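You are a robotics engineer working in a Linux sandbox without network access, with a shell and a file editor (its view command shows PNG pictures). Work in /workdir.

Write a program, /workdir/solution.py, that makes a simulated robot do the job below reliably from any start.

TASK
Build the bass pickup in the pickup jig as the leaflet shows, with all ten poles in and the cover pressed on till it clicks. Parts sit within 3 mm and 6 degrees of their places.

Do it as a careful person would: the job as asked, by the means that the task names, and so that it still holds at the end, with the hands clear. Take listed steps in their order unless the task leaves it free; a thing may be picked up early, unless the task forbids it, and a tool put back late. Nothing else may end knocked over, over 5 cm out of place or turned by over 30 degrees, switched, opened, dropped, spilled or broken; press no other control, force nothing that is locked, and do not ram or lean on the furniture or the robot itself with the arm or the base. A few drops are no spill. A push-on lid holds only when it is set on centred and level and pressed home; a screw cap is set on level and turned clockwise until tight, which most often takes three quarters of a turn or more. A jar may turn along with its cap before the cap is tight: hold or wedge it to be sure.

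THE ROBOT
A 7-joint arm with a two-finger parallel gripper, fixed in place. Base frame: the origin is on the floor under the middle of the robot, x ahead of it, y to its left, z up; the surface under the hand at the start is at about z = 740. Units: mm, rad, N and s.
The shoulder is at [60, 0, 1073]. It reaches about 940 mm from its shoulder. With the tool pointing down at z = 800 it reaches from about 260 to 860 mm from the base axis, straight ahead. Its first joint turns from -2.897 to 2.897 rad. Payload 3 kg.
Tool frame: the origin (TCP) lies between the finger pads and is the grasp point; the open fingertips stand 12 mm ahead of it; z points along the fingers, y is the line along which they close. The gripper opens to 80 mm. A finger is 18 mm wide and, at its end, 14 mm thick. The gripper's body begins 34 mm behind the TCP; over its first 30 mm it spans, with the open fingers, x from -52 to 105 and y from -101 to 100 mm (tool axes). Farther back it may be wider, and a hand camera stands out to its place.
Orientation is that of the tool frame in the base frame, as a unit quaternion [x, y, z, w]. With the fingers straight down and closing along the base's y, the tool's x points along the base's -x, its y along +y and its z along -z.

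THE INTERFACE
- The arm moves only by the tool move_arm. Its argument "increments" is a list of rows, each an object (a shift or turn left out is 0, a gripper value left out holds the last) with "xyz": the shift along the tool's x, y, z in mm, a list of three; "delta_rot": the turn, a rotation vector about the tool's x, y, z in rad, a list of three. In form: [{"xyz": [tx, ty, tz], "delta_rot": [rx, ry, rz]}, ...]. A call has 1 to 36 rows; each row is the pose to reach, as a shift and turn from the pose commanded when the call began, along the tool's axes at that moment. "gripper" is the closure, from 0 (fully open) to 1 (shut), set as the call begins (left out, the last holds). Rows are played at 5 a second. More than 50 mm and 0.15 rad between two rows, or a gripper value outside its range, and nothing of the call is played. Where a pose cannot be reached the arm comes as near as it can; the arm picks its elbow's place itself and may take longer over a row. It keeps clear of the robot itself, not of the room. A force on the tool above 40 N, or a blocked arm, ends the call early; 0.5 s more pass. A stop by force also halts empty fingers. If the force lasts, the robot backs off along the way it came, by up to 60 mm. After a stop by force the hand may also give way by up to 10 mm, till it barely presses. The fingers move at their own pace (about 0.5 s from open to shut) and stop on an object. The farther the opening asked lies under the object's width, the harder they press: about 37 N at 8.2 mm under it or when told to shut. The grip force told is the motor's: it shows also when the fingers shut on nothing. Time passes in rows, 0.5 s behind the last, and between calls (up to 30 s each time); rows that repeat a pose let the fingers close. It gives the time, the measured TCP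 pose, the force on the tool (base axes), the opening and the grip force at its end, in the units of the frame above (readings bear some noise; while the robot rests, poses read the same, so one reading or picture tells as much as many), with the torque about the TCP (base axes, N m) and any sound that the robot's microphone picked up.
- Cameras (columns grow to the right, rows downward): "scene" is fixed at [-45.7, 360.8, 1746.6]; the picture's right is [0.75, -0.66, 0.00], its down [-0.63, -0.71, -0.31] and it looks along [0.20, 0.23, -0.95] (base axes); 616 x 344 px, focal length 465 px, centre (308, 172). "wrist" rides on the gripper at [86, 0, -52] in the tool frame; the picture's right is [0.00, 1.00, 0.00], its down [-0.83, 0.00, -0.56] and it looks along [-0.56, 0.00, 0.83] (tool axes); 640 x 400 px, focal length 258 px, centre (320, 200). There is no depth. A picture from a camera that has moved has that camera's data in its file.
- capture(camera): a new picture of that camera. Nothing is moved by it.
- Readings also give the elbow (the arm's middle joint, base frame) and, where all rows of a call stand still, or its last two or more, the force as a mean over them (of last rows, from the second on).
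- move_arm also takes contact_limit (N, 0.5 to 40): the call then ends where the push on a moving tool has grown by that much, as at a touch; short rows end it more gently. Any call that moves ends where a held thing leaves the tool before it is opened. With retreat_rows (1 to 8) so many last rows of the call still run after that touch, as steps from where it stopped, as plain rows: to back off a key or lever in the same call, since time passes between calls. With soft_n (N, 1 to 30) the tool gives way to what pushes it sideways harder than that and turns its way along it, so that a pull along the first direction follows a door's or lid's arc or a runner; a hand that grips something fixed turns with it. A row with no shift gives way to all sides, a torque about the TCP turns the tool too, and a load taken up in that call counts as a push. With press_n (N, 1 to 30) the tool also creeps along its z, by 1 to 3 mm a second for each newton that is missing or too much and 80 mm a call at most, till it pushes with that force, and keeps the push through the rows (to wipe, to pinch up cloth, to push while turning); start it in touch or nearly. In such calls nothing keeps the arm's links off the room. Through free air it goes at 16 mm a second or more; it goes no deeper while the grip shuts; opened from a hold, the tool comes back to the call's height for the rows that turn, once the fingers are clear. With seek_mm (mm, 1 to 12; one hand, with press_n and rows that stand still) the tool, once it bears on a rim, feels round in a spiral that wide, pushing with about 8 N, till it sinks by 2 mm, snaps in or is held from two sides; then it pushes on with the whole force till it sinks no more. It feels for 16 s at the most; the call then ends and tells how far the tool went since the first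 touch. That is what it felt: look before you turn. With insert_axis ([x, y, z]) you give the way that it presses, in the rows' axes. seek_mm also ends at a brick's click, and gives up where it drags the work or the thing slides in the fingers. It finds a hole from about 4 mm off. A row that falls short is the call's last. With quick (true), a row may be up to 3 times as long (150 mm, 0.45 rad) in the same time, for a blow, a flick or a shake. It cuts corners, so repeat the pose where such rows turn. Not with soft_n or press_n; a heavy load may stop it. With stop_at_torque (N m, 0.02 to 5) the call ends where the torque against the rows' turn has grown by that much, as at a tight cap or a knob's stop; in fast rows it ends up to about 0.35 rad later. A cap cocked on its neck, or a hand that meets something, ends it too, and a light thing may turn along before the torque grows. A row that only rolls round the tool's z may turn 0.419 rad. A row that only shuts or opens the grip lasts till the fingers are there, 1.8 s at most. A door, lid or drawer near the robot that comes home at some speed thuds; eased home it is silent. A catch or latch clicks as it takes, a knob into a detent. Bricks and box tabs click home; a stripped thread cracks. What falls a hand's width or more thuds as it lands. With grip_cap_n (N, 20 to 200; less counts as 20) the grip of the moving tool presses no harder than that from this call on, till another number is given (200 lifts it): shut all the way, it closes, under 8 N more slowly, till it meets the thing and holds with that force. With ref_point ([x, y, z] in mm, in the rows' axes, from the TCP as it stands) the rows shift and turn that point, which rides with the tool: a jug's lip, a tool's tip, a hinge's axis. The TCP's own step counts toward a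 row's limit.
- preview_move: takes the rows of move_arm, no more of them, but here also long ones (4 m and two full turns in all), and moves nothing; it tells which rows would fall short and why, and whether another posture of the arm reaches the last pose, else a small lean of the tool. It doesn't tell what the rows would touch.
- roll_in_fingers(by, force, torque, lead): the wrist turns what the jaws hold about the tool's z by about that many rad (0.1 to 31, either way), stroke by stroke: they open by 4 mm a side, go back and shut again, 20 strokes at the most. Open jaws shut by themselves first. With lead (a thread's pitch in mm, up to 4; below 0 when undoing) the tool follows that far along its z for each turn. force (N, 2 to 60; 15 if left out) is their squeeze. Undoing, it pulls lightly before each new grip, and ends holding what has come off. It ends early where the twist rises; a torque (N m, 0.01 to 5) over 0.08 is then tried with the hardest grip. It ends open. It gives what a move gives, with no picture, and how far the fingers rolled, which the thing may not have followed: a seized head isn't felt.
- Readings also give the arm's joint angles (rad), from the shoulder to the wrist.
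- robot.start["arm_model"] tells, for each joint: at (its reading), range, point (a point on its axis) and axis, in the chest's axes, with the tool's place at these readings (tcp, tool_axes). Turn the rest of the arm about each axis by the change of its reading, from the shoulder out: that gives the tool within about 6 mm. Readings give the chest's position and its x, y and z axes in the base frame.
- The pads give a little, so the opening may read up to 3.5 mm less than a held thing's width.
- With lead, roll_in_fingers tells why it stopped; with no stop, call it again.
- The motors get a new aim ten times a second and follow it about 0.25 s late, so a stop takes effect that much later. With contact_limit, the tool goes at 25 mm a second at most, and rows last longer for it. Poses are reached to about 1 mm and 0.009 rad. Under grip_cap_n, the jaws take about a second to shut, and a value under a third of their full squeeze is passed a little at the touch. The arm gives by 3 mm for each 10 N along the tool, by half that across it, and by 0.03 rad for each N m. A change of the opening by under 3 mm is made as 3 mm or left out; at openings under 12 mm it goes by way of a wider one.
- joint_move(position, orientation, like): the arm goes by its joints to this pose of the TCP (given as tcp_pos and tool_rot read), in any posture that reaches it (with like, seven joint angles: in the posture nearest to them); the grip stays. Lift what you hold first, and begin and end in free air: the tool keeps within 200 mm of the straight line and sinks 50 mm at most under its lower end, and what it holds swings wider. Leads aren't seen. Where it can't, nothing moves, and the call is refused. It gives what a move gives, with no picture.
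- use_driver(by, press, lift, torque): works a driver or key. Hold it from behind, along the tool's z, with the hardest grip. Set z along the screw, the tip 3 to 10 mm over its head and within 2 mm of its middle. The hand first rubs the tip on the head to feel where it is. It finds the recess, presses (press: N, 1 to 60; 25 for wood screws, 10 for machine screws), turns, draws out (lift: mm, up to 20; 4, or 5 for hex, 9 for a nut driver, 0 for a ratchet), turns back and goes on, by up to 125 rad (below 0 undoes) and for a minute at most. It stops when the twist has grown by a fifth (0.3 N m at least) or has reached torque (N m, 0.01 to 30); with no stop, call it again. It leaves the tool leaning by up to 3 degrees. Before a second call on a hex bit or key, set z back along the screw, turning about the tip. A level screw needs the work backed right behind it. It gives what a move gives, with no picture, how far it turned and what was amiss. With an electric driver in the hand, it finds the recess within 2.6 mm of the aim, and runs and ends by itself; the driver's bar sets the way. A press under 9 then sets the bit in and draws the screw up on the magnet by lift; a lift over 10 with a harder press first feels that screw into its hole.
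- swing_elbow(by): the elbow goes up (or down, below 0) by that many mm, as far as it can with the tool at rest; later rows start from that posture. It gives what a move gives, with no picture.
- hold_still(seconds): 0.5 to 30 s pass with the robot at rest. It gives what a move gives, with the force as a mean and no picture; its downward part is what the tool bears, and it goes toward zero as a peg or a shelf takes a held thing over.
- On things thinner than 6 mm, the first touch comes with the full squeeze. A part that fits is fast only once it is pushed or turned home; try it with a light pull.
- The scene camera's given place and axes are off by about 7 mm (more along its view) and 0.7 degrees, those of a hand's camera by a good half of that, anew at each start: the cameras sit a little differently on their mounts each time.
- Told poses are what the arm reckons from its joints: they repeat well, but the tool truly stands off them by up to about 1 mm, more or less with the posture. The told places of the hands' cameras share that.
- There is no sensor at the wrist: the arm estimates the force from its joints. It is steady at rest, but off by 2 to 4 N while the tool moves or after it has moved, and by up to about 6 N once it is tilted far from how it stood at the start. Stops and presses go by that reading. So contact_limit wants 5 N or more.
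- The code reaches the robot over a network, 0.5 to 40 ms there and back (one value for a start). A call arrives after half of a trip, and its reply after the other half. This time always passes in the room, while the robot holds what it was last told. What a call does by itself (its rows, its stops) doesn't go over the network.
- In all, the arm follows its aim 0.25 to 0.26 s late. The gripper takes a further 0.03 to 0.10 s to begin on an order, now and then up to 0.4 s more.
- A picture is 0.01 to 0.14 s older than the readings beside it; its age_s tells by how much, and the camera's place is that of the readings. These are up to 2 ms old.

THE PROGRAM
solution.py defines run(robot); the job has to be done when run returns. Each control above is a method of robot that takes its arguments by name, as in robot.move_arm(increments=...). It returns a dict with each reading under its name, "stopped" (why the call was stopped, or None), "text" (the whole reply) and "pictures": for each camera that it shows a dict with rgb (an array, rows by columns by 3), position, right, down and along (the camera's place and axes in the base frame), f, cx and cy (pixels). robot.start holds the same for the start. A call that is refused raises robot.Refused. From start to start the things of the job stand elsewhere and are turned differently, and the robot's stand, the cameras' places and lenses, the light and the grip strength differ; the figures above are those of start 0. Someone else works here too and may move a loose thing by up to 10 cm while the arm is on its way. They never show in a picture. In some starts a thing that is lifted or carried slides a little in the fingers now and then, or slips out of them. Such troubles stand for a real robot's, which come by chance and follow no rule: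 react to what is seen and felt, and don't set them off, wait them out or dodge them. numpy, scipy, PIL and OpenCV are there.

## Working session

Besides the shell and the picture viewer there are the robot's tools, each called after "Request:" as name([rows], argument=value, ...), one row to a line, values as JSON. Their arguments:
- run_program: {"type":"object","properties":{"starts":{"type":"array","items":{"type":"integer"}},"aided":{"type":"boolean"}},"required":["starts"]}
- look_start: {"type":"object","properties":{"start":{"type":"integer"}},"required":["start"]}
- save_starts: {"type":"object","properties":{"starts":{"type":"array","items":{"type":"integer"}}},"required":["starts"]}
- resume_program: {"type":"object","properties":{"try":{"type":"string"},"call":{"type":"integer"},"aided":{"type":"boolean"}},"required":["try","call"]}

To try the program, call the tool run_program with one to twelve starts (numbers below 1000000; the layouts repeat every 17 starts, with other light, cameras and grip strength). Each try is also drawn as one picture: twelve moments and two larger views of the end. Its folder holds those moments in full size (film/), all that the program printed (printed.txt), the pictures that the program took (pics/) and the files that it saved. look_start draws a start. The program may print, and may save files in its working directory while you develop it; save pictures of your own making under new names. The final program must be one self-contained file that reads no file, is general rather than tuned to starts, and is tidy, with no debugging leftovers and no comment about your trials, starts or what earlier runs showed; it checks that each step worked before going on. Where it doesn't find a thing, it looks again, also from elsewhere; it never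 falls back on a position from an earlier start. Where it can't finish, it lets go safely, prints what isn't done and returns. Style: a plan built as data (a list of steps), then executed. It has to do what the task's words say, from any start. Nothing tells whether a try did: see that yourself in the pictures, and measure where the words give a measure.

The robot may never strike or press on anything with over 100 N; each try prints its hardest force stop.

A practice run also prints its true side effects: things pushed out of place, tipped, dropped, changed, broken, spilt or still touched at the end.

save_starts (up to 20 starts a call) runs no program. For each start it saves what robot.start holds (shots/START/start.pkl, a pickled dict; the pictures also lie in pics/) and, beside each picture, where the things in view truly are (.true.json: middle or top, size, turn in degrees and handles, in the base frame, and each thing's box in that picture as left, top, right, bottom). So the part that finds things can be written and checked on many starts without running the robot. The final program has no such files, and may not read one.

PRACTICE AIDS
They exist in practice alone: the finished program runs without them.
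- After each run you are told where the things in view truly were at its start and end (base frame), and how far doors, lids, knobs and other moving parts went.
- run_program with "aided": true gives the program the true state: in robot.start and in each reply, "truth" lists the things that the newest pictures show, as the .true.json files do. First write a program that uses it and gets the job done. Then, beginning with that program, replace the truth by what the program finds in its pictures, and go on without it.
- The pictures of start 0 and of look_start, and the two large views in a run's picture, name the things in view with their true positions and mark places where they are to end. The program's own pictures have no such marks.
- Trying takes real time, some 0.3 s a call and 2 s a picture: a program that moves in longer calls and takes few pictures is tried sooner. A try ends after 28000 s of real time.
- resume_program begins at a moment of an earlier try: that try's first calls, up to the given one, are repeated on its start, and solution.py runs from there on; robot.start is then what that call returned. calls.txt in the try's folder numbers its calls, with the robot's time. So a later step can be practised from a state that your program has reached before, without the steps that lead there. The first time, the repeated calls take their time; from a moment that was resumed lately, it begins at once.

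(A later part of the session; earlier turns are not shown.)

Request:
run_program(starts=[111,112,113,114,115,116,117,118,119,120,121,122])

```text
start 111: the program ran to its end; ended at 487 s after 291 calls; force stops 0; side effects: none; picture: runs/043_start111/film.png
truly, at the start (base frame, mm): green baseplate middle [151.0, 750.0, 758.0], turned -11.0 degrees; wound bass coil middle [-41.0, 543.0, 747.0], turned 84.0 degrees; wound bass coil middle [-206.0, 624.0, 747.0], turned -58.0 degrees; pole piece middle [388.0, 614.0, 750.0], turned -89.0 degrees; pole piece middle [371.0, 524.0, 750.0], turned 147.0 degrees; black bass cover middle [93.0, 444.0, 749.0], turned 4.0 degrees; control pot middle [507.0, 560.0, 757.0], turned 20.0 degrees; control pot middle [442.0, 626.0, 757.0], turned -35.0 degrees
truly, at the end (base frame, mm): green baseplate middle [100.0, 606.0, 760.0], turned 0.0 degrees; wound bass coil middle [100.0, 617.0, 766.0], turned 0.0 degrees; wound bass coil middle [100.0, 594.0, 766.0], turned 0.0 degrees; pole piece middle [100.0, 594.0, 769.0], turned -65.0 degrees; pole piece middle [83.0, 594.0, 769.0], turned -108.0 degrees; pole piece middle [117.0, 594.0, 769.0], turned -51.0 degrees; pole piece middle [135.0, 595.0, 769.0], turned -80.0 degrees; pole piece middle [118.0, 617.0, 769.0], turned -146.0 degrees; pole piece middle [65.0, 594.0, 769.0], turned -153.0 degrees; pole piece middle [83.0, 617.0, 769.0], turned 163.0 degrees; pole piece middle [136.0, 617.0, 769.0], turned -78.0 degrees; pole piece middle [66.0, 617.0, 769.0], turned -80.0 degrees; pole piece middle [101.0, 617.0, 769.0], turned 45.0 degrees; black bass cover middle [100.0, 606.0, 768.0], turned 0.0 degrees; baseplate rest middle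 [151.0, 750.0, 747.0], turned -11.0 degrees; drilled pole block middle [280.0, 630.0, 749.0], turned 0.0 degrees
The pickup is built and its cover has clicked.

start 112: the program ran to its end; ended at 411 s after 270 calls; force stops 0; side effects: none; picture: runs/043_start112/film.png
truly, at the start (base frame, mm): green baseplate middle [85.0, 733.0, 758.0], turned -21.0 degrees; wound bass coil middle [69.0, 498.0, 747.0], turned 7.0 degrees; wound bass coil middle [-61.0, 636.0, 747.0], turned -29.0 degrees; pole piece middle [395.0, 521.0, 750.0], turned -90.0 degrees; black bass cover middle [210.0, 725.0, 749.0], turned 0.0 degrees
truly, at the end (base frame, mm): green baseplate middle [151.0, 606.0, 760.0], turned 0.0 degrees; wound bass coil middle [150.0, 617.0, 766.0], turned 0.0 degrees; wound bass coil middle [151.0, 594.0, 766.0], turned 0.0 degrees; pole piece middle [151.0, 617.0, 769.0], turned 158.0 degrees; pole piece middle [185.0, 594.0, 769.0], turned 10.0 degrees; pole piece middle [185.0, 617.0, 769.0], turned 57.0 degrees; pole piece middle [168.0, 617.0, 769.0], turned 29.0 degrees; pole piece middle [133.0, 617.0, 769.0], turned 125.0 degrees; pole piece middle [168.0, 594.0, 769.0], turned -59.0 degrees; pole piece middle [151.0, 594.0, 769.0], turned -10.0 degrees; pole piece middle [133.0, 594.0, 769.0], turned 34.0 degrees; pole piece middle [116.0, 617.0, 769.0], turned -45.0 degrees; pole piece middle [116.0, 594.0, 769.0], turned 100.0 degrees; black bass cover middle [151.0, 606.0, 768.0], turned 0.0 degrees; baseplate rest middle [85.0, 733.0, 747.0], turned -21.0 degrees; drilled pole block middle [330.0, 630.0, 749.0], turned 0.0 degrees
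The pickup is built and its cover has clicked.

start 113: the program ran to its end; ended at 515 s after 303 calls; force stops 0; side effects: none; picture: runs/043_start113/film.png
truly, at the start (base frame, mm): green baseplate middle [737.0, 367.0, 758.0], turned -87.0 degrees; wound bass coil middle [727.0, 478.0, 747.0], turned 31.0 degrees; wound bass coil middle [518.0, 535.0, 747.0], turned -71.0 degrees; pole piece middle [646.0, 189.0, 750.0], turned 13.0 degrees; pole piece middle [532.0, 94.0, 750.0], turned 58.0 degrees; pole piece middle [764.0, 147.0, 750.0], turned 38.0 degrees; pole piece middle [556.0, 195.0, 750.0], turned -163.0 degrees; pole piece middle [499.0, 126.0, 750.0], turned -95.0 degrees; pole piece middle [711.0, 218.0, 750.0], turned 128.0 degrees; pole piece middle [681.0, 235.0, 745.0], turned 81.0 degrees; pole piece middle [676.0, 307.0, 750.0], turned 74.0 degrees; pole piece middle [748.0, 34.0, 745.0], turned 73.0 degrees; pole piece middle [512.0, 223.0, 750.0], turned 38.0 degrees; black bass cover middle [450.0, 347.0, 749.0], turned -45.0 degrees; control pot middle [560.0, -107.0, 757.0], turned -70.0 degrees; control pot middle [626.0, -42.0, 757.0], turned -125.0 degrees
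truly, at the end (base frame, mm): green baseplate middle [605.0, 299.0, 760.0], turned -90.0 degrees; wound bass coil middle [593.0, 299.0, 766.0], turned 89.0 degrees; wound bass coil middle [616.0, 300.0, 766.0], turned -90.0 degrees; pole piece middle [616.0, 300.0, 769.0], turned 13.0 degrees; pole piece middle [593.0, 317.0, 769.0], turned 57.0 degrees; pole piece middle [593.0, 299.0, 769.0], turned 89.0 degrees; pole piece middle [616.0, 317.0, 769.0], turned -134.0 degrees; pole piece middle [593.0, 334.0, 769.0], turned -34.0 degrees; pole piece middle [617.0, 265.0, 769.0], turned 128.0 degrees; pole piece middle [593.0, 282.0, 769.0], turned -2.0 degrees; pole piece middle [616.0, 335.0, 769.0], turned 74.0 degrees; pole piece middle [593.0, 264.0, 769.0], turned -96.0 degrees; pole piece middle [617.0, 283.0, 769.0], turned 40.0 degrees; black bass cover middle [605.0, 299.0, 768.0], turned 90.0 degrees; baseplate rest middle [737.0, 367.0, 747.0], turned -87.0 degrees; drilled pole block middle [646.0, 90.0, 749.0], turned -101.0 degrees
The pickup is built and its cover has clicked.

start 114: the program ran to its end; ended at 447 s after 283 calls; force stops 1, the hardest at 40 N; side effects: none; picture: runs/043_start114/film.png
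truly, at the start (base frame, mm): green baseplate middle [527.0, 669.0, 758.0], turned -58.0 degrees; wound bass coil middle [324.0, 474.0, 747.0], turned -65.0 degrees; wound bass coil middle [386.0, 649.0, 747.0], turned 75.0 degrees; pole piece middle [404.0, 564.0, 750.0], turned -44.0 degrees; pole piece middle [460.0, 368.0, 750.0], turned 168.0 degrees; pole piece middle [553.0, 351.0, 750.0], turned 114.0 degrees; pole piece middle [631.0, 465.0, 750.0], turned 31.0 degrees; pole piece middle [634.0, 262.0, 750.0], turned 4.0 degrees; pole piece middle [651.0, 602.0, 750.0], turned 6.0 degrees; pole piece middle [752.0, 410.0, 750.0], turned -143.0 degrees; pole piece middle [489.0, 381.0, 750.0], turned 53.0 degrees; pole piece middle [617.0, 639.0, 750.0], turned -63.0 degrees; pole piece middle [529.0, 286.0, 750.0], turned 164.0 degrees; black bass cover middle [600.0, 560.0, 749.0], turned -35.0 degrees; drilled pole block middle [643.0, 389.0, 749.0], turned -45.0 degrees; baseplate rest middle [527.0, 669.0, 747.0], turned -58.0 degrees
truly, at the end (base frame, mm): green baseplate middle [499.0, 498.0, 760.0], turned -45.0 degrees; wound bass coil middle [507.0, 507.0, 766.0], turned -45.0 degrees; wound bass coil middle [491.0, 490.0, 766.0], turned 135.0 degrees; pole piece middle [482.0, 531.0, 769.0], turned -50.0 degrees; pole piece middle [519.0, 494.0, 769.0], turned 178.0 degrees; pole piece middle [491.0, 490.0, 769.0], turned 169.0 degrees; pole piece middle [507.0, 507.0, 769.0], turned 26.0 degrees; pole piece middle [467.0, 515.0, 769.0], turned 65.0 degrees; pole piece middle [504.0, 478.0, 769.0], turned 30.0 degrees; pole piece middle [479.0, 502.0, 769.0], turned -168.0 degrees; pole piece middle [495.0, 519.0, 769.0], turned 118.0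 degrees; pole piece middle [517.0, 466.0, 769.0], turned -37.0 degrees; pole piece middle [531.0, 482.0, 769.0], turned 159.0 degrees; black bass cover middle [499.0, 498.0, 768.0], turned -45.0 degrees; baseplate rest middle [527.0, 669.0, 747.0], turned -58.0 degrees; drilled pole block middle [646.0, 388.0, 749.0], turned -44.0 degrees
The pickup is built and its cover has clicked.

start 115: the program ran to its end; ended at 428 s after 270 calls; force stops 0; side effects: none; picture: runs/043_start115/film.png
truly, at the start (base frame, mm): green baseplate middle [75.0, 725.0, 758.0], turned 0.0 degrees; wound bass coil middle [124.0, 483.0, 747.0], turned 168.0 degrees; wound bass coil middle [-53.0, 735.0, 747.0], turned -19.0 degrees; pole piece middle [374.0, 514.0, 750.0], turned 93.0 degrees; pole piece middle [272.0, 687.0, 750.0], turned -44.0 degrees; pole piece middle [317.0, 539.0, 750.0], turned 84.0 degrees; pole piece middle [365.0, 478.0, 750.0], turned 2.0 degrees; pole piece middle [236.0, 467.0, 750.0], turned -76.0 degrees; pole piece middle [284.0, 771.0, 750.0], turned -138.0 degrees; pole piece middle [407.0, 644.0, 750.0], turned 90.0 degrees; black bass cover middle [199.0, 718.0, 749.0], turned 151.0 degrees
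truly, at the end (base frame, mm): green baseplate middle [150.0, 604.0, 760.0], turned 0.0 degrees; wound bass coil middle [150.0, 616.0, 766.0], turned 180.0 degrees; wound bass coil middle [151.0, 593.0, 766.0], turned 0.0 degrees; pole piece middle [133.0, 593.0, 769.0], turned 142.0 degrees; pole piece middle [150.0, 593.0, 769.0], turned 80.0 degrees; pole piece middle [149.0, 616.0, 769.0], turned 93.0 degrees; pole piece middle [115.0, 616.0, 769.0], turned -44.0 degrees; pole piece middle [168.0, 592.0, 769.0], turned 134.0 degrees; pole piece middle [186.0, 593.0, 769.0], turned 171.0 degrees; pole piece middle [167.0, 615.0, 769.0], turned 3.0 degrees; pole piece middle [132.0, 616.0, 769.0], turned -76.0 degrees; pole piece middle [115.0, 593.0, 769.0], turned -138.0 degrees; pole piece middle [185.0, 615.0, 769.0], turned 90.0 degrees; black bass cover middle [150.0, 604.0, 768.0], turned -180.0 degrees; baseplate rest middle [75.0, 725.0, 747.0], turned 0.0 degrees; drilled pole block middle [330.0, 630.0, 749.0], turned 0.0 degrees
The pickup is built and its cover has clicked.

start 116: the program ran to its end; ended at 507 s after 317 calls; force stops 0; side effects: none; picture: runs/043_start116/film.png
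truly, at the start (base frame, mm): green baseplate middle [507.0, 605.0, 758.0], turned -32.0 degrees; wound bass coil middle [411.0, 293.0, 747.0], turned 43.0 degrees; wound bass coil middle [412.0, 577.0, 747.0], turned -59.0 degrees; pole piece middle [725.0, 466.0, 750.0], turned 167.0 degrees; pole piece middle [789.0, 318.0, 750.0], turned 3.0 degrees; pole piece middle [675.0, 244.0, 750.0], turned -130.0 degrees; pole piece middle [725.0, 316.0, 750.0], turned -27.0 degrees; pole piece middle [557.0, 231.0, 750.0], turned 55.0 degrees; pole piece middle [757.0, 264.0, 750.0], turned 57.0 degrees; pole piece middle [544.0, 267.0, 750.0], turned -55.0 degrees; pole piece middle [428.0, 509.0, 745.0], turned -140.0 degrees; pole piece middle [414.0, 405.0, 750.0], turned 107.0 degrees; black bass cover middle [630.0, 480.0, 749.0], turned -104.0 degrees
truly, at the end (base frame, mm): green baseplate middle [499.0, 428.0, 760.0], turned -45.0 degrees; wound bass coil middle [491.0, 420.0, 766.0], turned -46.0 degrees; wound bass coil middle [507.0, 436.0, 766.0], turned -45.0 degrees; pole piece middle [503.0, 407.0, 769.0], turned -169.0 degrees; pole piece middle [495.0, 448.0, 769.0], turned -2.0 degrees; pole piece middle [491.0, 421.0, 769.0], turned 58.0 degrees; pole piece middle [467.0, 445.0, 769.0], turned -75.0 degrees; pole piece middle [532.0, 412.0, 769.0], turned -23.0 degrees; pole piece middle [520.0, 424.0, 769.0], turned 54.0 degrees; pole piece middle [479.0, 433.0, 769.0], turned 60.0 degrees; pole piece middle [507.0, 436.0, 769.0], turned -121.0 degrees; pole piece middle [515.0, 395.0, 769.0], turned 3.0 degrees; pole piece middle [483.0, 461.0, 769.0], turned 112.0 degrees; black bass cover middle [499.0, 428.0, 768.0], turned -45.0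 degrees; baseplate rest middle [507.0, 605.0, 747.0], turned -32.0 degrees; drilled pole block middle [643.0, 318.0, 749.0], turned -45.0 degrees
set coil 1 on its pins: the coil is not where it was
The pickup is built and its cover has clicked.

start 117: the program ran to its end; ended at 442 s after 279 calls; force stops 0; side effects: none; picture: runs/043_start117/film.png
truly, at the start (base frame, mm): green baseplate middle [396.0, 648.0, 758.0], turned -67.0 degrees; wound bass coil middle [209.0, 443.0, 747.0], turned 44.0 degrees; wound bass coil middle [237.0, 703.0, 747.0], turned 138.0 degrees; pole piece middle [437.0, 361.0, 750.0], turned 170.0 degrees; pole piece middle [456.0, 282.0, 750.0], turned 165.0 degrees; pole piece middle [266.0, 491.0, 750.0], turned 72.0 degrees; pole piece middle [525.0, 424.0, 750.0], turned 67.0 degrees; pole piece middle [484.0, 547.0, 750.0], turned -130.0 degrees; pole piece middle [627.0, 547.0, 750.0], turned 170.0 degrees; pole piece middle [708.0, 392.0, 750.0], turned 169.0 degrees; pole piece middle [467.0, 391.0, 750.0], turned -58.0 degrees; black bass cover middle [326.0, 384.0, 749.0], turned -178.0 degrees
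truly, at the end (base frame, mm): green baseplate middle [428.0, 499.0, 760.0], turned -45.0 degrees; wound bass coil middle [436.0, 507.0, 766.0], turned 135.0 degrees; wound bass coil middle [420.0, 491.0, 766.0], turned 135.0 degrees; pole piece middle [433.0, 478.0, 769.0], turned -156.0 degrees; pole piece middle [448.0, 494.0, 769.0], turned 166.0 degrees; pole piece middle [407.0, 503.0, 769.0], turned -139.0 degrees; pole piece middle [461.0, 482.0, 769.0], turned 78.0 degrees; pole piece middle [436.0, 506.0, 769.0], turned 72.0 degrees; pole piece middle [411.0, 532.0, 769.0], turned -123.0 degrees; pole piece middle [395.0, 515.0, 769.0], turned 166.0 degrees; pole piece middle [420.0, 490.0, 769.0], turned 107.0 degrees; pole piece middle [444.0, 466.0, 769.0], turned 164.0 degrees; pole piece middle [424.0, 519.0, 769.0], turned -32.0 degrees; black bass cover middle [428.0, 499.0, 768.0], turned -45.0 degrees; baseplate rest middle [396.0, 648.0, 747.0], turned -67.0 degrees; drilled pole block middle [573.0, 389.0, 749.0], turned -45.0 degrees
The pickup is built and its cover has clicked.

start 118: the program ran to its end; ended at 228 s after 116 calls; force stops 0; side effects: none; picture: runs/043_start118/film.png
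truly, at the start (base frame, mm): green baseplate middle [113.0, 713.0, 758.0], turned 4.0 degrees; wound bass coil middle [46.0, 607.0, 747.0], turned -120.0 degrees; wound bass coil middle [-115.0, 570.0, 747.0], turned 153.0 degrees; pole piece middle [223.0, 755.0, 750.0], turned -118.0 degrees; pole piece middle [448.0, 651.0, 750.0], turned -61.0 degrees; pole piece middle [183.0, 770.0, 750.0], turned 139.0 degrees; pole piece middle [311.0, 694.0, 750.0], turned -176.0 degrees; pole piece middle [134.0, 547.0, 750.0], turned -81.0 degrees; pole piece middle [295.0, 629.0, 750.0], turned -6.0 degrees; pole piece middle [280.0, 701.0, 750.0], turned 94.0 degrees; pole piece middle [428.0, 498.0, 750.0], turned 100.0 degrees; black bass cover middle [163.0, 449.0, 749.0], turned 115.0 degrees; baseplate rest middle [113.0, 713.0, 747.0], turned 4.0 degrees
truly, at the end (base frame, mm): green baseplate middle [113.0, 713.0, 758.0], turned 4.0 degrees; wound bass coil middle [46.0, 607.0, 747.0], turned -120.0 degrees; wound bass coil middle [-115.0, 570.0, 747.0], turned 153.0 degrees; pole piece middle [134.0, 547.0, 750.0], turned -81.0 degrees; pole piece middle [295.0, 629.0, 750.0], turned -6.0 degrees; pole piece middle [428.0, 498.0, 750.0], turned 100.0 degrees; black bass cover middle [163.0, 449.0, 749.0], turned 115.0 degrees; baseplate rest middle [113.0, 713.0, 747.0], turned 4.0 degrees; drilled pole block middle [380.0, 630.0, 749.0], turned 0.0 degrees; bass pickup leaflet middle [166.0, 923.0, 873.0], turned -1.0 degrees; control pot middle [542.0, 626.0, 757.0], turned -35.0 degrees; control pot middle [607.0, 560.0, 757.0], turned 20.0 degrees; control pot middle [604.0, 692.0, 757.0], turned 60.0 degrees
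calibrate the wrist camera: the pictures of the jig don't agree
calibrate the wrist camera: the pictures of the jig don't agree
calibrate the wrist camera: the pictures of the jig don't agree
calibrate the wrist camera: the pictures of the jig don't agree
calibrate the wrist camera: the pictures of the jig don't agree
calibrate the wrist camera: the pictures of the jig don't agree
calibrate the wrist camera: the pictures of the jig don't agree
calibrate the wrist camera: the pictures of the jig don't agree
Not done: calibrate the wrist camera; find the parts; lay the baseplate in the jig; set coil 1 on its pins; set coil 2 on its pins; put in pole 1; put in pole 2; put in pole 3; put in pole 4; put in pole 5; put in pole 6; put in pole 7; put in pole 8; put in pole 9; put in pole 10; check the poles; set the cover on; press the cover till it clicks; check the cover and clear the hand

start 119: the program ran to its end; ended at 491 s after 292 calls; force stops 0; side effects: none; picture: runs/043_start119/film.png
truly, at the start (base frame, mm): green baseplate middle [44.0, 745.0, 758.0], turned 11.0 degrees; wound bass coil middle [-93.0, 620.0, 747.0], turned -169.0 degrees; wound bass coil middle [44.0, 496.0, 747.0], turned 131.0 degrees; pole piece middle [197.0, 590.0, 750.0], turned -144.0 degrees; pole piece middle [175.0, 777.0, 750.0], turned 4.0 degrees; pole piece middle [204.0, 795.0, 750.0], turned -154.0 degrees; pole piece middle [2.0, 589.0, 750.0], turned -165.0 degrees; pole piece middle [180.0, 542.0, 750.0], turned 141.0 degrees; pole piece middle [370.0, 518.0, 750.0], turned -46.0 degrees; pole piece middle [221.0, 490.0, 750.0], turned -42.0 degrees; pole piece middle [285.0, 531.0, 750.0], turned -153.0 degrees; pole piece middle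 [228.0, 616.0, 750.0], turned -14.0 degrees; pole piece middle [371.0, 660.0, 750.0], turned -103.0 degrees; black bass cover middle [362.0, 767.0, 749.0], turned 176.0 degrees; drilled pole block middle [280.0, 630.0, 749.0], turned 0.0 degrees; baseplate rest middle [44.0, 745.0, 747.0], turned 11.0 degrees
truly, at the end (base frame, mm): green baseplate middle [100.0, 605.0, 760.0], turned 0.0 degrees; wound bass coil middle [99.0, 594.0, 766.0], turned 180.0 degrees; wound bass coil middle [100.0, 617.0, 766.0], turned -180.0 degrees; pole piece middle [65.0, 617.0, 769.0], turned -142.0 degrees; pole piece middle [135.0, 617.0, 769.0], turned -76.0 degrees; pole piece middle [117.0, 594.0, 769.0], turned -135.0 degrees; pole piece middle [82.0, 617.0, 769.0], turned -165.0 degrees; pole piece middle [100.0, 617.0, 769.0], turned -139.0 degrees; pole piece middle [100.0, 594.0, 769.0], turned 35.0 degrees; pole piece middle [117.0, 617.0, 769.0], turned -42.0 degrees; pole piece middle [65.0, 594.0, 769.0], turned -154.0 degrees; pole piece middle [134.0, 594.0, 769.0], turned -15.0 degrees; pole piece middle [82.0, 594.0, 769.0], turned -53.0 degrees; black bass cover middle [100.0, 605.0, 768.0], turned -180.0 degrees; baseplate rest middle [44.0, 745.0, 747.0], turned 11.0 degrees; drilled pole block middle [280.0, 630.0, 749.0], turned 0.0 degrees
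The pickup is built and its cover has clicked.

start 120: the program ran to its end; ended at 417 s after 267 calls; force stops 0; side effects: none; picture: runs/043_start120/film.png
truly, at the start (base frame, mm): green baseplate middle [563.0, 538.0, 758.0], turned -55.0 degrees; wound bass coil middle [378.0, 365.0, 747.0], turned 147.0 degrees; wound bass coil middle [387.0, 532.0, 747.0], turned -102.0 degrees; pole piece middle [749.0, 255.0, 750.0], turned 126.0 degrees; pole piece middle [477.0, 308.0, 750.0], turned 46.0 degrees; pole piece middle [579.0, 155.0, 750.0], turned 61.0 degrees; pole piece middle [616.0, 190.0, 750.0], turned 148.0 degrees; pole piece middle [563.0, 194.0, 750.0], turned 94.0 degrees; pole piece middle [694.0, 214.0, 750.0], turned 59.0 degrees; pole piece middle [752.0, 410.0, 750.0], turned -162.0 degrees; pole piece middle [713.0, 488.0, 750.0], turned 35.0 degrees; pole piece middle [499.0, 281.0, 750.0], turned -54.0 degrees; black bass cover middle [644.0, 417.0, 749.0], turned -60.0 degrees; drilled pole block middle [679.0, 283.0, 749.0], turned -45.0 degrees; control pot middle [790.0, 73.0, 757.0], turned -25.0 degrees
truly, at the end (base frame, mm): green baseplate middle [534.0, 392.0, 760.0], turned -45.0 degrees; wound bass coil middle [542.0, 401.0, 766.0], turned 135.0 degrees; wound bass coil middle [526.0, 384.0, 766.0], turned -45.0 degrees; pole piece middle [542.0, 401.0, 769.0], turned 65.0 degrees; pole piece middle [526.0, 384.0, 769.0], turned 112.0 degrees; pole piece middle [517.0, 425.0, 769.0], turned 52.0 degrees; pole piece middle [514.0, 397.0, 769.0], turned -34.0 degrees; pole piece middle [567.0, 376.0, 769.0], turned -148.0 degrees; pole piece middle [555.0, 389.0, 769.0], turned 89.0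 degrees; pole piece middle [501.0, 409.0, 769.0], turned 122.0 degrees; pole piece middle [539.0, 371.0, 769.0], turned -146.0 degrees; pole piece middle [551.0, 359.0, 769.0], turned 59.0 degrees; pole piece middle [529.0, 413.0, 769.0], turned 31.0 degrees; black bass cover middle [534.0, 392.0, 768.0], turned -45.0 degrees; baseplate rest middle [563.0, 538.0, 747.0], turned -55.0 degrees; drilled pole block middle [679.0, 283.0, 749.0], turned -45.0 degrees
The pickup is built and its cover has clicked.

start 121: the program ran to its end; ended at 415 s after 269 calls; force stops 0; side effects: none; picture: runs/043_start121/film.png
truly, at the start (base frame, mm): green baseplate middle [591.0, 39.0, 758.0], turned -124.0 degrees; wound bass coil middle [406.0, -220.0, 747.0], turned 155.0 degrees; wound bass coil middle [393.0, -96.0, 747.0], turned 10.0 degrees; pole piece middle [562.0, -270.0, 750.0], turned -105.0 degrees; pole piece middle [499.0, -375.0, 750.0], turned 128.0 degrees; pole piece middle [579.0, -402.0, 750.0], turned 39.0 degrees; pole piece middle [654.0, -384.0, 750.0], turned -21.0 degrees; pole piece middle [612.0, -247.0, 750.0], turned 38.0 degrees; pole piece middle [740.0, -407.0, 750.0], turned -32.0 degrees; pole piece middle [786.0, -305.0, 750.0], turned 63.0 degrees; pole piece middle [587.0, -277.0, 750.0], turned -112.0 degrees; pole piece middle [642.0, -422.0, 750.0], turned -40.0 degrees; pole piece middle [582.0, -41.0, 750.0], turned 46.0 degrees; black bass cover middle [733.0, -105.0, 749.0], turned -80.0 degrees; baseplate rest middle [591.0, 39.0, 747.0], turned -124.0 degrees
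truly, at the end (base frame, mm): green baseplate middle [605.0, -150.0, 760.0], turned -90.0 degrees; wound bass coil middle [617.0, -150.0, 766.0], turned 90.0 degrees; wound bass coil middle [594.0, -150.0, 766.0], turned 90.0 degrees; pole piece middle [617.0, -150.0, 769.0], turned -128.0 degrees; pole piece middle [617.0, -184.0, 769.0], turned 137.0 degrees; pole piece middle [594.0, -115.0, 769.0], turned 100.0 degrees; pole piece middle [593.0, -185.0, 769.0], turned -61.0 degrees; pole piece middle [617.0, -115.0, 769.0], turned 43.0 degrees; pole piece middle [593.0, -150.0, 769.0], turned 8.0 degrees; pole piece middle [617.0, -167.0, 769.0], turned 124.0 degrees; pole piece middle [594.0, -167.0, 769.0], turned -111.0 degrees; pole piece middle [594.0, -133.0, 769.0], turned -130.0 degrees; pole piece middle [617.0, -132.0, 769.0], turned 46.0 degrees; black bass cover middle [605.0, -150.0, 768.0], turned -90.0 degrees; drilled pole block middle [630.0, -330.0, 749.0], turned -90.0 degrees; baseplate rest middle [591.0, 39.0, 747.0], turned -124.0 degrees
The pickup is built and its cover has clicked.

start 122: the program ran to its end; ended at 468 s after 307 calls; force stops 0; side effects: none; picture: runs/043_start122/film.png
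truly, at the start (base frame, mm): green baseplate middle [751.0, 71.0, 758.0], turned -84.0 degrees; wound bass coil middle [691.0, 232.0, 747.0], turned 93.0 degrees; wound bass coil middle [494.0, 89.0, 747.0], turned -165.0 degrees; pole piece middle [655.0, -349.0, 750.0], turned -29.0 degrees; pole piece middle [795.0, -247.0, 750.0], turned 41.0 degrees; pole piece middle [724.0, -132.0, 750.0], turned 22.0 degrees; pole piece middle [511.0, -242.0, 750.0], turned 108.0 degrees; pole piece middle [529.0, -310.0, 750.0], turned 91.0 degrees; pole piece middle [474.0, -185.0, 750.0], turned -28.0 degrees; pole piece middle [471.0, -130.0, 750.0], turned -120.0 degrees; pole piece middle [733.0, -234.0, 750.0], turned 97.0 degrees; pole piece middle [483.0, -273.0, 750.0], turned -92.0 degrees; pole piece middle [673.0, 36.0, 750.0], turned 39.0 degrees; black bass cover middle [431.0, -20.0, 749.0], turned 39.0 degrees; control pot middle [560.0, -456.0, 757.0], turned -70.0 degrees; control pot middle [626.0, -392.0, 757.0], turned -125.0 degrees
truly, at the end (base frame, mm): green baseplate middle [606.0, -50.0, 760.0], turned -90.0 degrees; wound bass coil middle [595.0, -50.0, 766.0], turned 90.0 degrees; wound bass coil middle [617.0, -50.0, 766.0], turned -90.0 degrees; pole piece middle [595.0, -85.0, 769.0], turned -30.0 degrees; pole piece middle [595.0, -68.0, 769.0], turned -10.0 degrees; pole piece middle [617.0, -33.0, 769.0], turned 111.0 degrees; pole piece middle [617.0, -85.0, 769.0], turned 107.0 degrees; pole piece middle [595.0, -51.0, 769.0], turned 91.0 degrees; pole piece middle [617.0, -68.0, 769.0], turned -28.0 degrees; pole piece middle [617.0, -50.0, 769.0], turned -121.0 degrees; pole piece middle [595.0, -15.0, 769.0], turned 98.0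 degrees; pole piece middle [595.0, -33.0, 769.0], turned -142.0 degrees; pole piece middle [617.0, -15.0, 769.0], turned 41.0 degrees; black bass cover middle [606.0, -50.0, 768.0], turned 90.0 degrees; drilled pole block middle [630.0, -230.0, 749.0], turned -90.0 degrees; baseplate rest middle [751.0, 71.0, 747.0], turned -84.0 degrees
set coil 1 on its pins: the coil is not where it was
The pickup is built and its cover has clicked.
```

```bash
cd /workdir; cat runs/043_start118/log.txt | cut -c1-200 | head -30; cat src/3_vision.py; ls runs/043_start118/pics | head -20; grep -B3 -A2 "passed its limit" runs/043_start114/log.txt | cut -c1-200
```

```text
[   0.0] STEP get the arm free [ 1.5 -0.   0.2  2.3  0.   0.9  1.7]
[   0.0] STEP find the jig [ 1.5 -0.   0.2  2.3  0.   0.9  1.7]
[   5.7]    find_jig pic0 share 0.99 d(tool) [ 1.04 -0.18 -1.64] rot [ 0.2 -0.1 -0.4] at [198.  612.4 741.8]
[   5.7]   jig [198.04 612.39 741.85] 89.55205121617557
[   5.7] STEP calibrate the wrist camera [ 1.2  0.4  0.1  1.6 -0.   1.5  0. ]
[  28.7] PRINT calibrate the wrist camera: the pictures of the jig don't agree
[  56.9] PRINT calibrate the wrist camera: the pictures of the jig don't agree
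[  85.2] PRINT calibrate the wrist camera: the pictures of the jig don't agree
[ 113.4] PRINT calibrate the wrist camera: the pictures of the jig don't agree
[ 141.7] PRINT calibrate the wrist camera: the pictures of the jig don't agree
[ 169.9] PRINT calibrate the wrist camera: the pictures of the jig don't agree
[ 198.1] PRINT calibrate the wrist camera: the pictures of the jig don't agree
[ 226.4] PRINT calibrate the wrist camera: the pictures of the jig don't agree
[ 227.8] PRINT Not done: calibrate the wrist camera; find the parts; lay the baseplate in the jig; set coil 1 on its pins; set coil 2 on its pins; put in pole 1; put in pole 2; put in pole 3; put in p
[ 227.8] cpu 6.594750887 pictures 49 calls 64
# ---------------------------------------------------------------------------- seeing

def camera_pose(data):
    pose = shift(*data["position"])
    pose[:3, :3] = Rotation.from_matrix(np.array([data["right"], data["down"], data["along"]]).T).as_matrix()
    return pose


def tones(rgb):
    """Lightness, redness and yellowness on a log scale: other light only adds a constant."""
    mix = np.array([[1 / 3, 3, 0], [1 / 3, -3, 3], [1 / 3, 0, -3]], np.float32)
    return np.log(np.asarray(rgb, np.float32) + 10) @ mix


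def disc(radius):
    return cv2.getStructuringElement(cv2.MORPH_ELLIPSE, (2 * round(radius) + 1,) * 2)


class Picture:
    """A picture and where it was taken from; a wrist picture also knows the tool's pose."""

    def __init__(self, data, tcp=None, opening=None, eye=NOMINAL_EYE):
        self.rgb = cv2.GaussianBlur(data["rgb"].astype(np.float32), (0, 0), 0.6)
        self.focal, self.centre = data["f"], np.array([data["cx"], data["cy"]]) - 0.5
        self.tool, self.eye, self.opening, self.fingers = camera_pose(data), np.eye(4), opening, []
        if tcp is not None:
            self.tool, self.eye = self.tool @ inv(NOMINAL_EYE), eye
            self.tool[:3, 3] = tcp
            self.fingers = [apply(self.tool, part) for piece in FINGER for part in on_both_fingers(piece, opening)]

    @property
    def camera(self):
        return self.tool @ self.eye

    def pixels(self, in_camera):
        return in_camera[..., :2] / np.maximum(in_camera[..., 2:], 1) * self.focal + self.centre

    def project(self, points):
        return self.pixels(apply(inv(self.camera), points))

    def open_view(self, bodies=()):
        """A mask of the pixels that are neither at the border nor hidden by fingers or these bodies."""
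        mask = np.zeros(self.rgb.shape[:2], np.uint8)
        mask[1:-1, 1:-1] = 1
        for body in bodies:
            corners = np.clip(self.project(body), -4000, 4000).round().astype(np.int32)
            cv2.fillConvexPoly(mask, cv2.convexHull(corners), 0)
        return cv2.erode(mask, np.ones((5, 5), np.uint8))

    def sample(self, image, pixels):
        pixels = np.clip(pixels, -9, 9000).astype(np.float32)
        return cv2.remap(image, pixels[..., 0], pixels[..., 1], cv2.INTER_LINEAR)

    def detail(self, points, bodies=()):
        """Pixels per square mm of a level surface at these points; 0 where they don't show."""
        shown = self.sample(self.open_view(self.fingers + list(bodies)), self.project(points))
        ray = self.camera[:3, 3] - points
        return (shown * ray[..., 2] * self.focal ** 2 / np.linalg.norm(ray, axis=2) ** 3).astype(np.float32)


class Grid:
    """A level rectangle of cells about a pose, on which pictures are laid out as seen from above."""

    def __init__(self, pose, half_x, half_y, cell):
        self.pose, self.cell = pose, cell
        self.xs, self.ys = np.arange(-half_x, half_x + 0.1, cell), np.arange(-half_y, half_y + 0.1, cell)

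    def points(self, z):
        x, y = np.meshgrid(self.xs, self.ys)
        return apply(self.pose, np.dstack([x, y, np.full(x.shape, z)]))

    def at(self, column, row):
        return self.pose @ shift(self.xs[0] + column * self.cell, self.ys[0] + row * self.cell)

    def lay(self, picture, z, bodies=()):
        """The picture's tones at height z over the grid, and how well it shows each cell."""
        points = self.points(z)
        return tones(picture.sample(picture.rgb, picture.project(points))), picture.detail(points, bodies)

    def cells(self, points):
        return (apply(inv(self.pose), points)[..., :2] - [self.xs[0], self.ys[0]]) / self.cell

    def footprint(self, bodies, margin):
        mask = np.zeros((len(self.ys), len(self.xs)), np.uint8)
        for body in bodies:
            cv2.fillConvexPoly(mask, cv2.convexHull(self.cells(body).round().astype(np.int32)), 1)
        return cv2.dilate(mask, disc(margin / self.cell))

    def mosaic(self, pictures, z, bodies=()):
        layers = [self.lay(picture, z, bodies) for picture in pictures]
        total = sum(weight ** 2 for _, weight in layers)
        image = sum(layer * weight[..., None] ** 2 for layer, weight in layers) / (total[..., None] + 1e-12)
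        if (total > 0).any():
            image[total == 0] = np.median(image[total > 0], axis=0)
        return image


def match(shape, pictures, grid, count=1, z=0.0):
    """The likeliest places on the grid for a shape lying at height z, as (score, pose)."""
    image = grid.mosaic(pictures, z + shape.height)
    half = np.ceil((np.array(shape.half) + 8) / grid.cell).astype(int)
    fine = np.ones((*(8 * half[::-1] + 4), 3), np.float32)
    for line, colour in shape.paint:
        cv2.fillPoly(fine, [((line[:, :2] / grid.cell + half + 0.5) * 4 - 0.5).round().astype(np.int32)], colour)
    template = cv2.resize(tones(fine * 170), tuple(2 * half + 1), interpolation=cv2.INTER_AREA)
    rows, columns = image.shape[:2]
    side = int(np.hypot(rows, columns))
    best, best_yaw = np.full((rows, columns), -1, np.float32), np.zeros((rows, columns))
    grain = np.random.default_rng(0).normal(0, 0.08, (side, side, 3)).astype(np.float32)
    for yaw in range(0, 180, 4):
        warp = cv2.getRotationMatrix2D((columns / 2, rows / 2), yaw, 1)
        warp[:, 2] += (side - columns) / 2, (side - rows) / 2
        turned = cv2.warpAffine(image, warp, (side, side), borderMode=cv2.BORDER_REPLICATE) + grain
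        score = cv2.matchTemplate(turned, template, cv2.TM_CCOEFF_NORMED)
        warp[:, 2] -= half
        score = cv2.warpAffine(score, warp, (columns, rows), flags=cv2.INTER_LINEAR | cv2.WARP_INVERSE_MAP)
        best_yaw[score > best] = yaw
        best = np.maximum(best, score)
    found = []
    for _ in range(count):
        row, column = np.unravel_index(best.argmax(), best.shape)
        found.append((float(best[row, column]), grid.at(column, row) @ shift(z=z) @ turn("z", best_yaw[row, column])))
        cv2.circle(best, (int(column), int(row)), int(1.8 * shape.half[1] / grid.cell), -1, -1)
    return found


Edges = namedtuple("Edges", "points pixels normals found shown")


def trace(picture, outlines, to_camera, view, radius):
    """Looks across each outline, up to radius pixels to both sides, for the edge that it makes."""
    points, normals, contrasts = [], [], []
    for outline in outlines:
        line = outline.points
        pixels = picture.pixels(apply(to_camera, line))
        if outline.solid:
            hull = cv2.convexHull(pixels.astype(np.float32), returnPoints=False)[:, 0]
            line, pixels = line[hull], pixels[hull]
        step = np.roll(pixels, -1, axis=0) - pixels
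        length = np.linalg.norm(step, axis=1) + 1e-9
        ends = np.cumsum(length)
        count = int(np.clip(ends[-1] / 2.5, 8, 200))
        along = (np.arange(count) + 0.5) * ends[-1] / count
        side = np.searchsorted(ends, along)
        rest = ((ends[side] - along) / length[side])[:, None]
        outward = np.sign(cv2.contourArea(pixels.astype(np.float32), True)) * np.array([1, -1])
        points.append(rest * line[side] + (1 - rest) * line[(side + 1) % len(line)])
        normals.append((step / length[:, None])[side, ::-1] * outward)
        contrasts.append(np.tile(outline.contrast or (0, 0, 0), (count, 1)))
    points, normals, contrasts = np.vstack(points), np.vstack(normals), np.vstack(contrasts)
    pixels = picture.pixels(apply(to_camera, points))
    offsets = np.arange(-radius - 1.5, radius + 1.51, 0.5)
    across = pixels[:, None] + offsets[:, None] * normals[:, None]
    tangents = (normals[:, ::-1] * [1, -1])[:, None]
    colours = sum(picture.sample(picture.rgb, across + k * tangents) for k in (-1, 0, 1)) / 3
    steps, offsets = colours[:, :-4] - colours[:, 4:], offsets[2:-2]
    any_edge = np.linalg.norm(steps + 2 * (steps - steps.mean(axis=2, keepdims=True)), axis=2)
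    strength = np.where(contrasts.any(axis=1)[:, None], np.einsum("nkc,nc->nk", steps, contrasts), any_edge)
    before, here, after = strength[:, :-2], strength[:, 1:-1], strength[:, 2:]
    peaks = np.where((here >= before) & (here > after), here, 0) * np.exp(-0.7 * (offsets[1:-1] / radius) ** 2)
    pick = np.arange(len(points)), peaks.argmax(axis=1)
    before, here, after = before[pick], here[pick], after[pick]
    offset = offsets[pick[1] + 1] + 0.25 * (before - after) / np.minimum(before - 2 * here + after, -1e-6)
    shown = picture.sample(view, pixels[None])[0] > 0
    found = shown & (peaks[pick] > 0) & (here > 5 + 0.05 * colours.mean(axis=(1, 2)))
    return Edges(points, pixels + np.where(found, offset, 0)[:, None] * normals, normals, found, shown)


def fit(sights, spread, radii):
    """Finds the changes, each within about its spread, that lay outlines on the pictures' edges.

    A sight is (picture, outlines, view mask, function from the changes to the outlines' pose in the
    camera). Gives the changes and, for each sight, the share and count of shown points that fit.
    """
    spread = np.array(spread, float)
    free = np.flatnonzero(spread)
    change = np.zeros(len(spread))

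    def misses(x):
        return [((picture.pixels(apply(place(x), e.points)) - e.pixels) * e.normals).sum(axis=1)[e.found]
                for (picture, _, _, place), e in zip(sights, edges)]

    for radius in radii:
        edges = [trace(picture, outlines, place(change), view, radius) for picture, outlines, view, place in sights]
        miss = np.concatenate(misses(change))
        slope = np.array([np.concatenate(misses(change + 1e-3 * np.eye(len(spread))[i])) - miss for i in free]).T * 1e3
        step = np.zeros(len(free))
        for scale in (radius, radius / 2, radius / 3, radius / 4, radius / 4):
            weight = 1 / (1 + ((miss + slope @ step) / scale) ** 2) ** 2 / (radius / 2) ** 2
            normal = slope.T @ (slope * weight[:, None]) + np.diag(spread[free] ** -2)
            step = -np.linalg.solve(normal, slope.T @ (weight * miss) + change[free] / spread[free] ** 2)
        change[free] += step
    counts = [(np.sum(np.abs(miss) < 0.6 * radii[-1]), e.shown.sum()) for miss, e in zip(misses(change), edges)]
    return change, [(good / max(shown, 1), shown) for good, shown in counts]


def by_share(measured):
    return measured[1]


def measure(outlines, guess, pictures, spread, hidden=(), radii=(8, 5, 3, 2, 2)):
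    """A thing's pose near a guess, and the share of its shown outline that bears it out.

    Of several pictures the three with the best view count, and each may be a little out of place.
    """
    def sight(index, picture):
        start = inv(picture.camera) @ guess
        view = picture.open_view(picture.fingers + list(hidden))
        return picture, outlines, view, lambda x: start @ shift(*x[6 + 3 * index:9 + 3 * index]) @ nudge(x)

    pictures = sorted(pictures, key=lambda picture: -picture.detail(apply(guess, outlines[-1].points)[None]).sum())[:3]
    slack = [0.7 * (len(pictures) > 1)] * 3 * len(pictures)
    change, quality = fit([sight(*item) for item in enumerate(pictures)], [*spread, *slack], radii)
    shown = sum(count for _, count in quality)
    return guess @ nudge(change), sum(share * count for share, count in quality) / max(shown, 16)


000_scene.json
000_scene.png
000_wrist.json
000_wrist.png
002_scene.json
002_scene.png
006_wrist.json
006_wrist.png
008_wrist.json
008_wrist.png
011_wrist.json
011_wrist.png
013_wrist.json
013_wrist.png
016_wrist.json
016_wrist.png
018_wrist.json
018_wrist.png
021_wrist.json
021_wrist.png
[ 261.4]   choose take the pole: cost 0.0 [633.7 261.5 765.2] yaw132 p0.0 r0.0 open 20 makeshift False swing 0 strain 0.0
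[ 265.4]    look_again pic50 share 0.86 d(tool) [-0.03 -0.18  0.  ] at [633.8 261.6 750.4] tilt 0
[ 269.6]    lower -> short 0.0 miss(tool) [ 0.03 -0.01 -0.33] at [633.8 261.6 765.5] yaw132 p-0.0 r0.1 Fz 0.3
[ 271.0]    grip: [633.6 261.6 765.8] yaw132 p-0.0 r0.1 w8.2 F[3.  1.9 1.3] stopped in row 3: the force on the tool passed its limit at  []
[ 271.0]    sight_in_hand pic51 share 0.73 d(tool) [0.   0.07 0.02] rot [ 0.   0.1 -0. ] at [633.6 261.5 750.4]
[ 272.4]   choose fit the pole: cost 0.5 [466.3 515.4 784.8] yaw197 p0.0 r-0.0 open 15 makeshift False swing 0 strain 0.0
```

View /workdir/runs/043_start118/film.png

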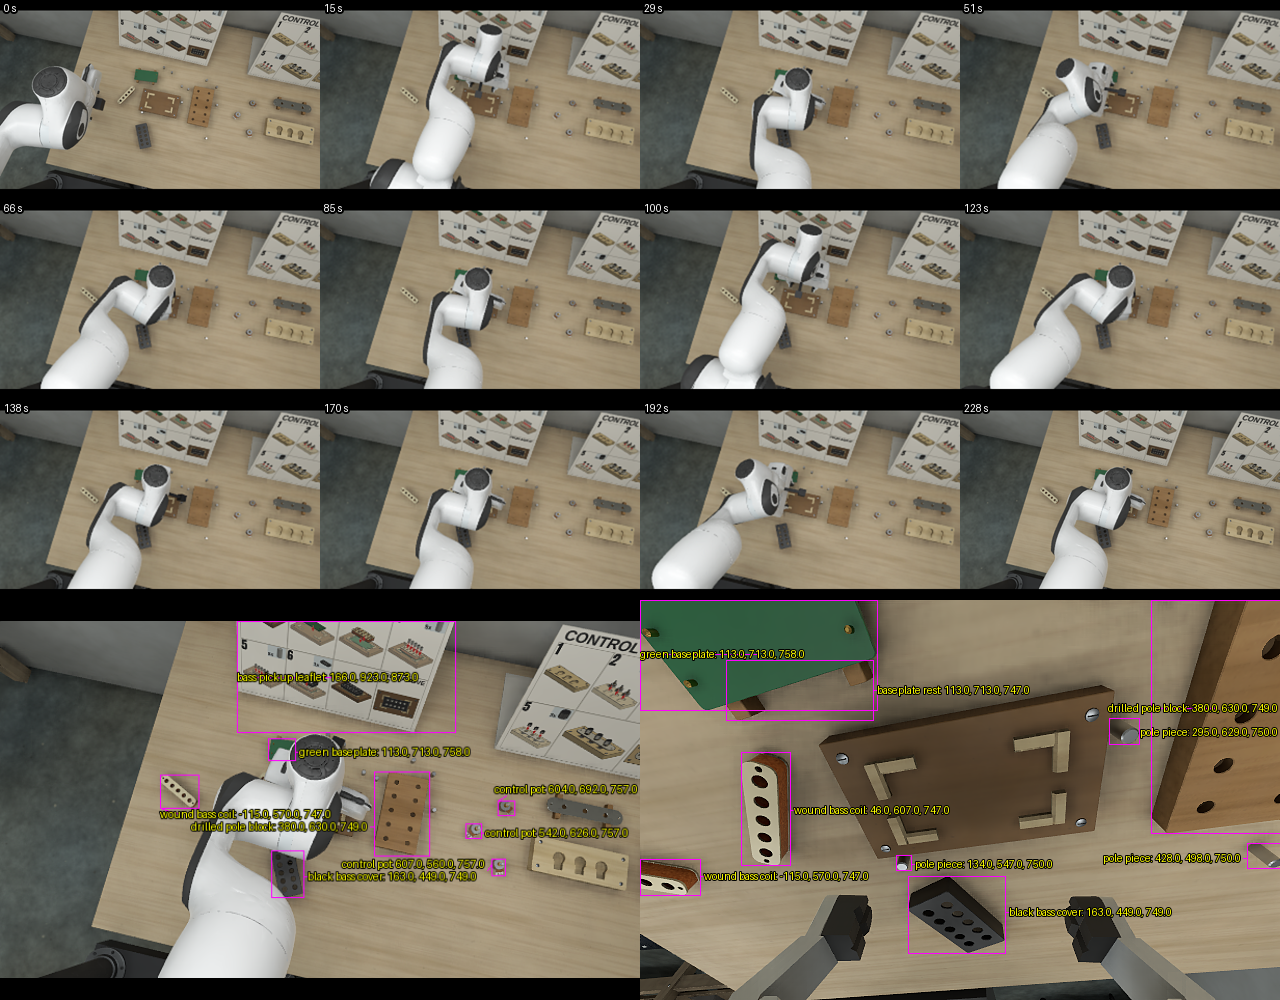

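```bash
cd /workdir; sed -n '/^def calibrate/,/^def \|^class \|^# ---/p' core.py; cat src/4_bench.py | head -40; cat ov.py; ls *.py
```

```text
def calibrate(pictures, jig):
    """The camera's true pose on the hand and the jig's pose, from pictures of the jig from several sides."""
    def sight(index, picture):
        def place(x):
            tool = picture.tool @ shift(*x[12 + 3 * index:15 + 3 * index])
            return inv(tool @ nudge(x[:6]) @ NOMINAL_EYE) @ jig @ nudge(x[6:12])
        return picture, JIG.outlines, picture.open_view(picture.fingers), place

    spread = [4, 4, 4, 0.6, 0.6, 0.6, 8, 8, 5, 0, 0, 3] + [0.1] * 3 * len(pictures)
    change, quality = fit([sight(*item) for item in enumerate(pictures)], spread, (16, 10, 6, 4, 3, 2, 2))
    if min(share for share, _ in quality) < 0.55:
        raise Trouble("the pictures of the jig don't agree")
    return nudge(change[:6]) @ NOMINAL_EYE, jig @ nudge(change[6:12])


class Bench:
# ---------------------------------------------------------------------------- the work place

class Thing:
    """A shape at a pose."""

    def __init__(self, shape, pose):
        self.shape, self.pose = shape, pose

    @property
    def body(self):
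        return apply(self.pose, self.shape.body)

    def distance(self, points):
        """How far the points are outside the thing, taken as a cylinder or a box; below 0 inside it."""
        local, half_height = apply(inv(self.pose), points), self.shape.height / 2
        if self.shape is POLE:
            radial = np.linalg.norm(local[..., :2], axis=-1)
            over = np.stack([radial - POLE_RADIUS, np.abs(local[..., 2]) - half_height], -1)
        else:
            over = np.abs(local - [0, 0, half_height]) - [*self.shape.half, half_height]
        return np.linalg.norm(np.maximum(over, 0), axis=-1) + np.minimum(over.max(axis=-1), 0)


def lying(pose):
    return 45 < tilt(pose) < 135


def greyness(layer, wood):
    """0 for the bench's wood, about 1 for steel or paper, below 0 for darker wood."""
    return (wood[1] + wood[2] - layer[..., 1] - layer[..., 2]) / 0.86


def spot_poles(pictures, grid, z, wood, things, glossy):
    """The poles on a surface at height z, as (score, pose).

    Only what faces up on a pole looks grey: a disc if it stands, a bar if it lies. Other grey
    nearby counts against it, but a single neighbour only so much. Glossy things are left out.
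    """
    x, y = np.meshgrid(*[np.arange(-16, 16.1, grid.cell)] * 2)
    found = []
"""ov.py RUN n[:zoom] ... : overlays of the last fits on pictures"""
import sys,pickle
from core import *
from cam import tile,save
def loadshots(run):
    S=pickle.load(open(f'runs/{run}/shots.pkl','rb')); P=[]
    for s in S:
        p=Picture(s['data'],s['tcp'],s['opening'],s['eye']); p.raw=s['data']['rgb']; p.fits=s['fits']; p.who=s['who']; p.truth=s['truth']; P.append(p)
    return P
def overlay(p,z=1,size=(640,400),lines=True):
    im=cv2.resize(p.raw,None,fx=z,fy=z,interpolation=cv2.INTER_CUBIC); best={}
    for f in p.fits:
        if f[0] not in best or f[3]>best[f[0]][3]+.02: best[f[0]]=f
    c=np.array([320,200])*z
    for k,(who,outs,pose,share) in enumerate(best.values()):
        allp=[]
        for pts,solid in outs:
            px=(p.project(apply(pose,pts))+.5)*z-.5; allp.append(px)
            q=(np.clip(px,-9000,9000)*16).round().astype(np.int32)
            if lines: cv2.polylines(im,[cv2.convexHull(q) if solid else q],True,[(255,0,0),(0,0,255),(0,200,0)][k%3],1,cv2.LINE_AA,4)
        if k==0: c=np.vstack(allp).mean(0)
    x0=int(np.clip(c[0]-size[0]/2,0,im.shape[1]-size[0])); y0=int(np.clip(c[1]-size[1]/2,0,im.shape[0]-size[1]))
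    return im[y0:y0+size[1],x0:x0+size[0]][::-1,::-1]
if __name__=='__main__':
    ims=[]
    for a in sys.argv[1:]:
        if '_' in a: P=loadshots(a); continue
        n,z=(a.rstrip('n').split(':')+['1'])[:2]; ims.append(overlay(P[int(n)],float(z),lines=not a.endswith('n')))
    save('a',tile(ims,min(3,len(ims)) if len(ims)!=4 else 2))
ba1.py
ba2.py
ba3.py
ba4.py
cam.py
core.py
data.py
dev.py
edit.py
exp_collect.py
exp_tw.py
faults.py
final_041.py
leaf.py
lib0.py
meas.py
mont.py
montage.py
ov.py
resume.py
sm.py
solution.py
t10.py
t11.py
t12.py
t13.py
t14.py
t15.py
t16.py
t17.py
t18.py
t19.py
t2.py
t20.py
t3.py
t4.py
t5.py
t6.py
t7.py
t8.py
t9.py
t_ag2.py
t_again.py
t_cal.py
t_cal2.py
t_dim.py
t_plan.py
t_scene.py
t_sv.py
```

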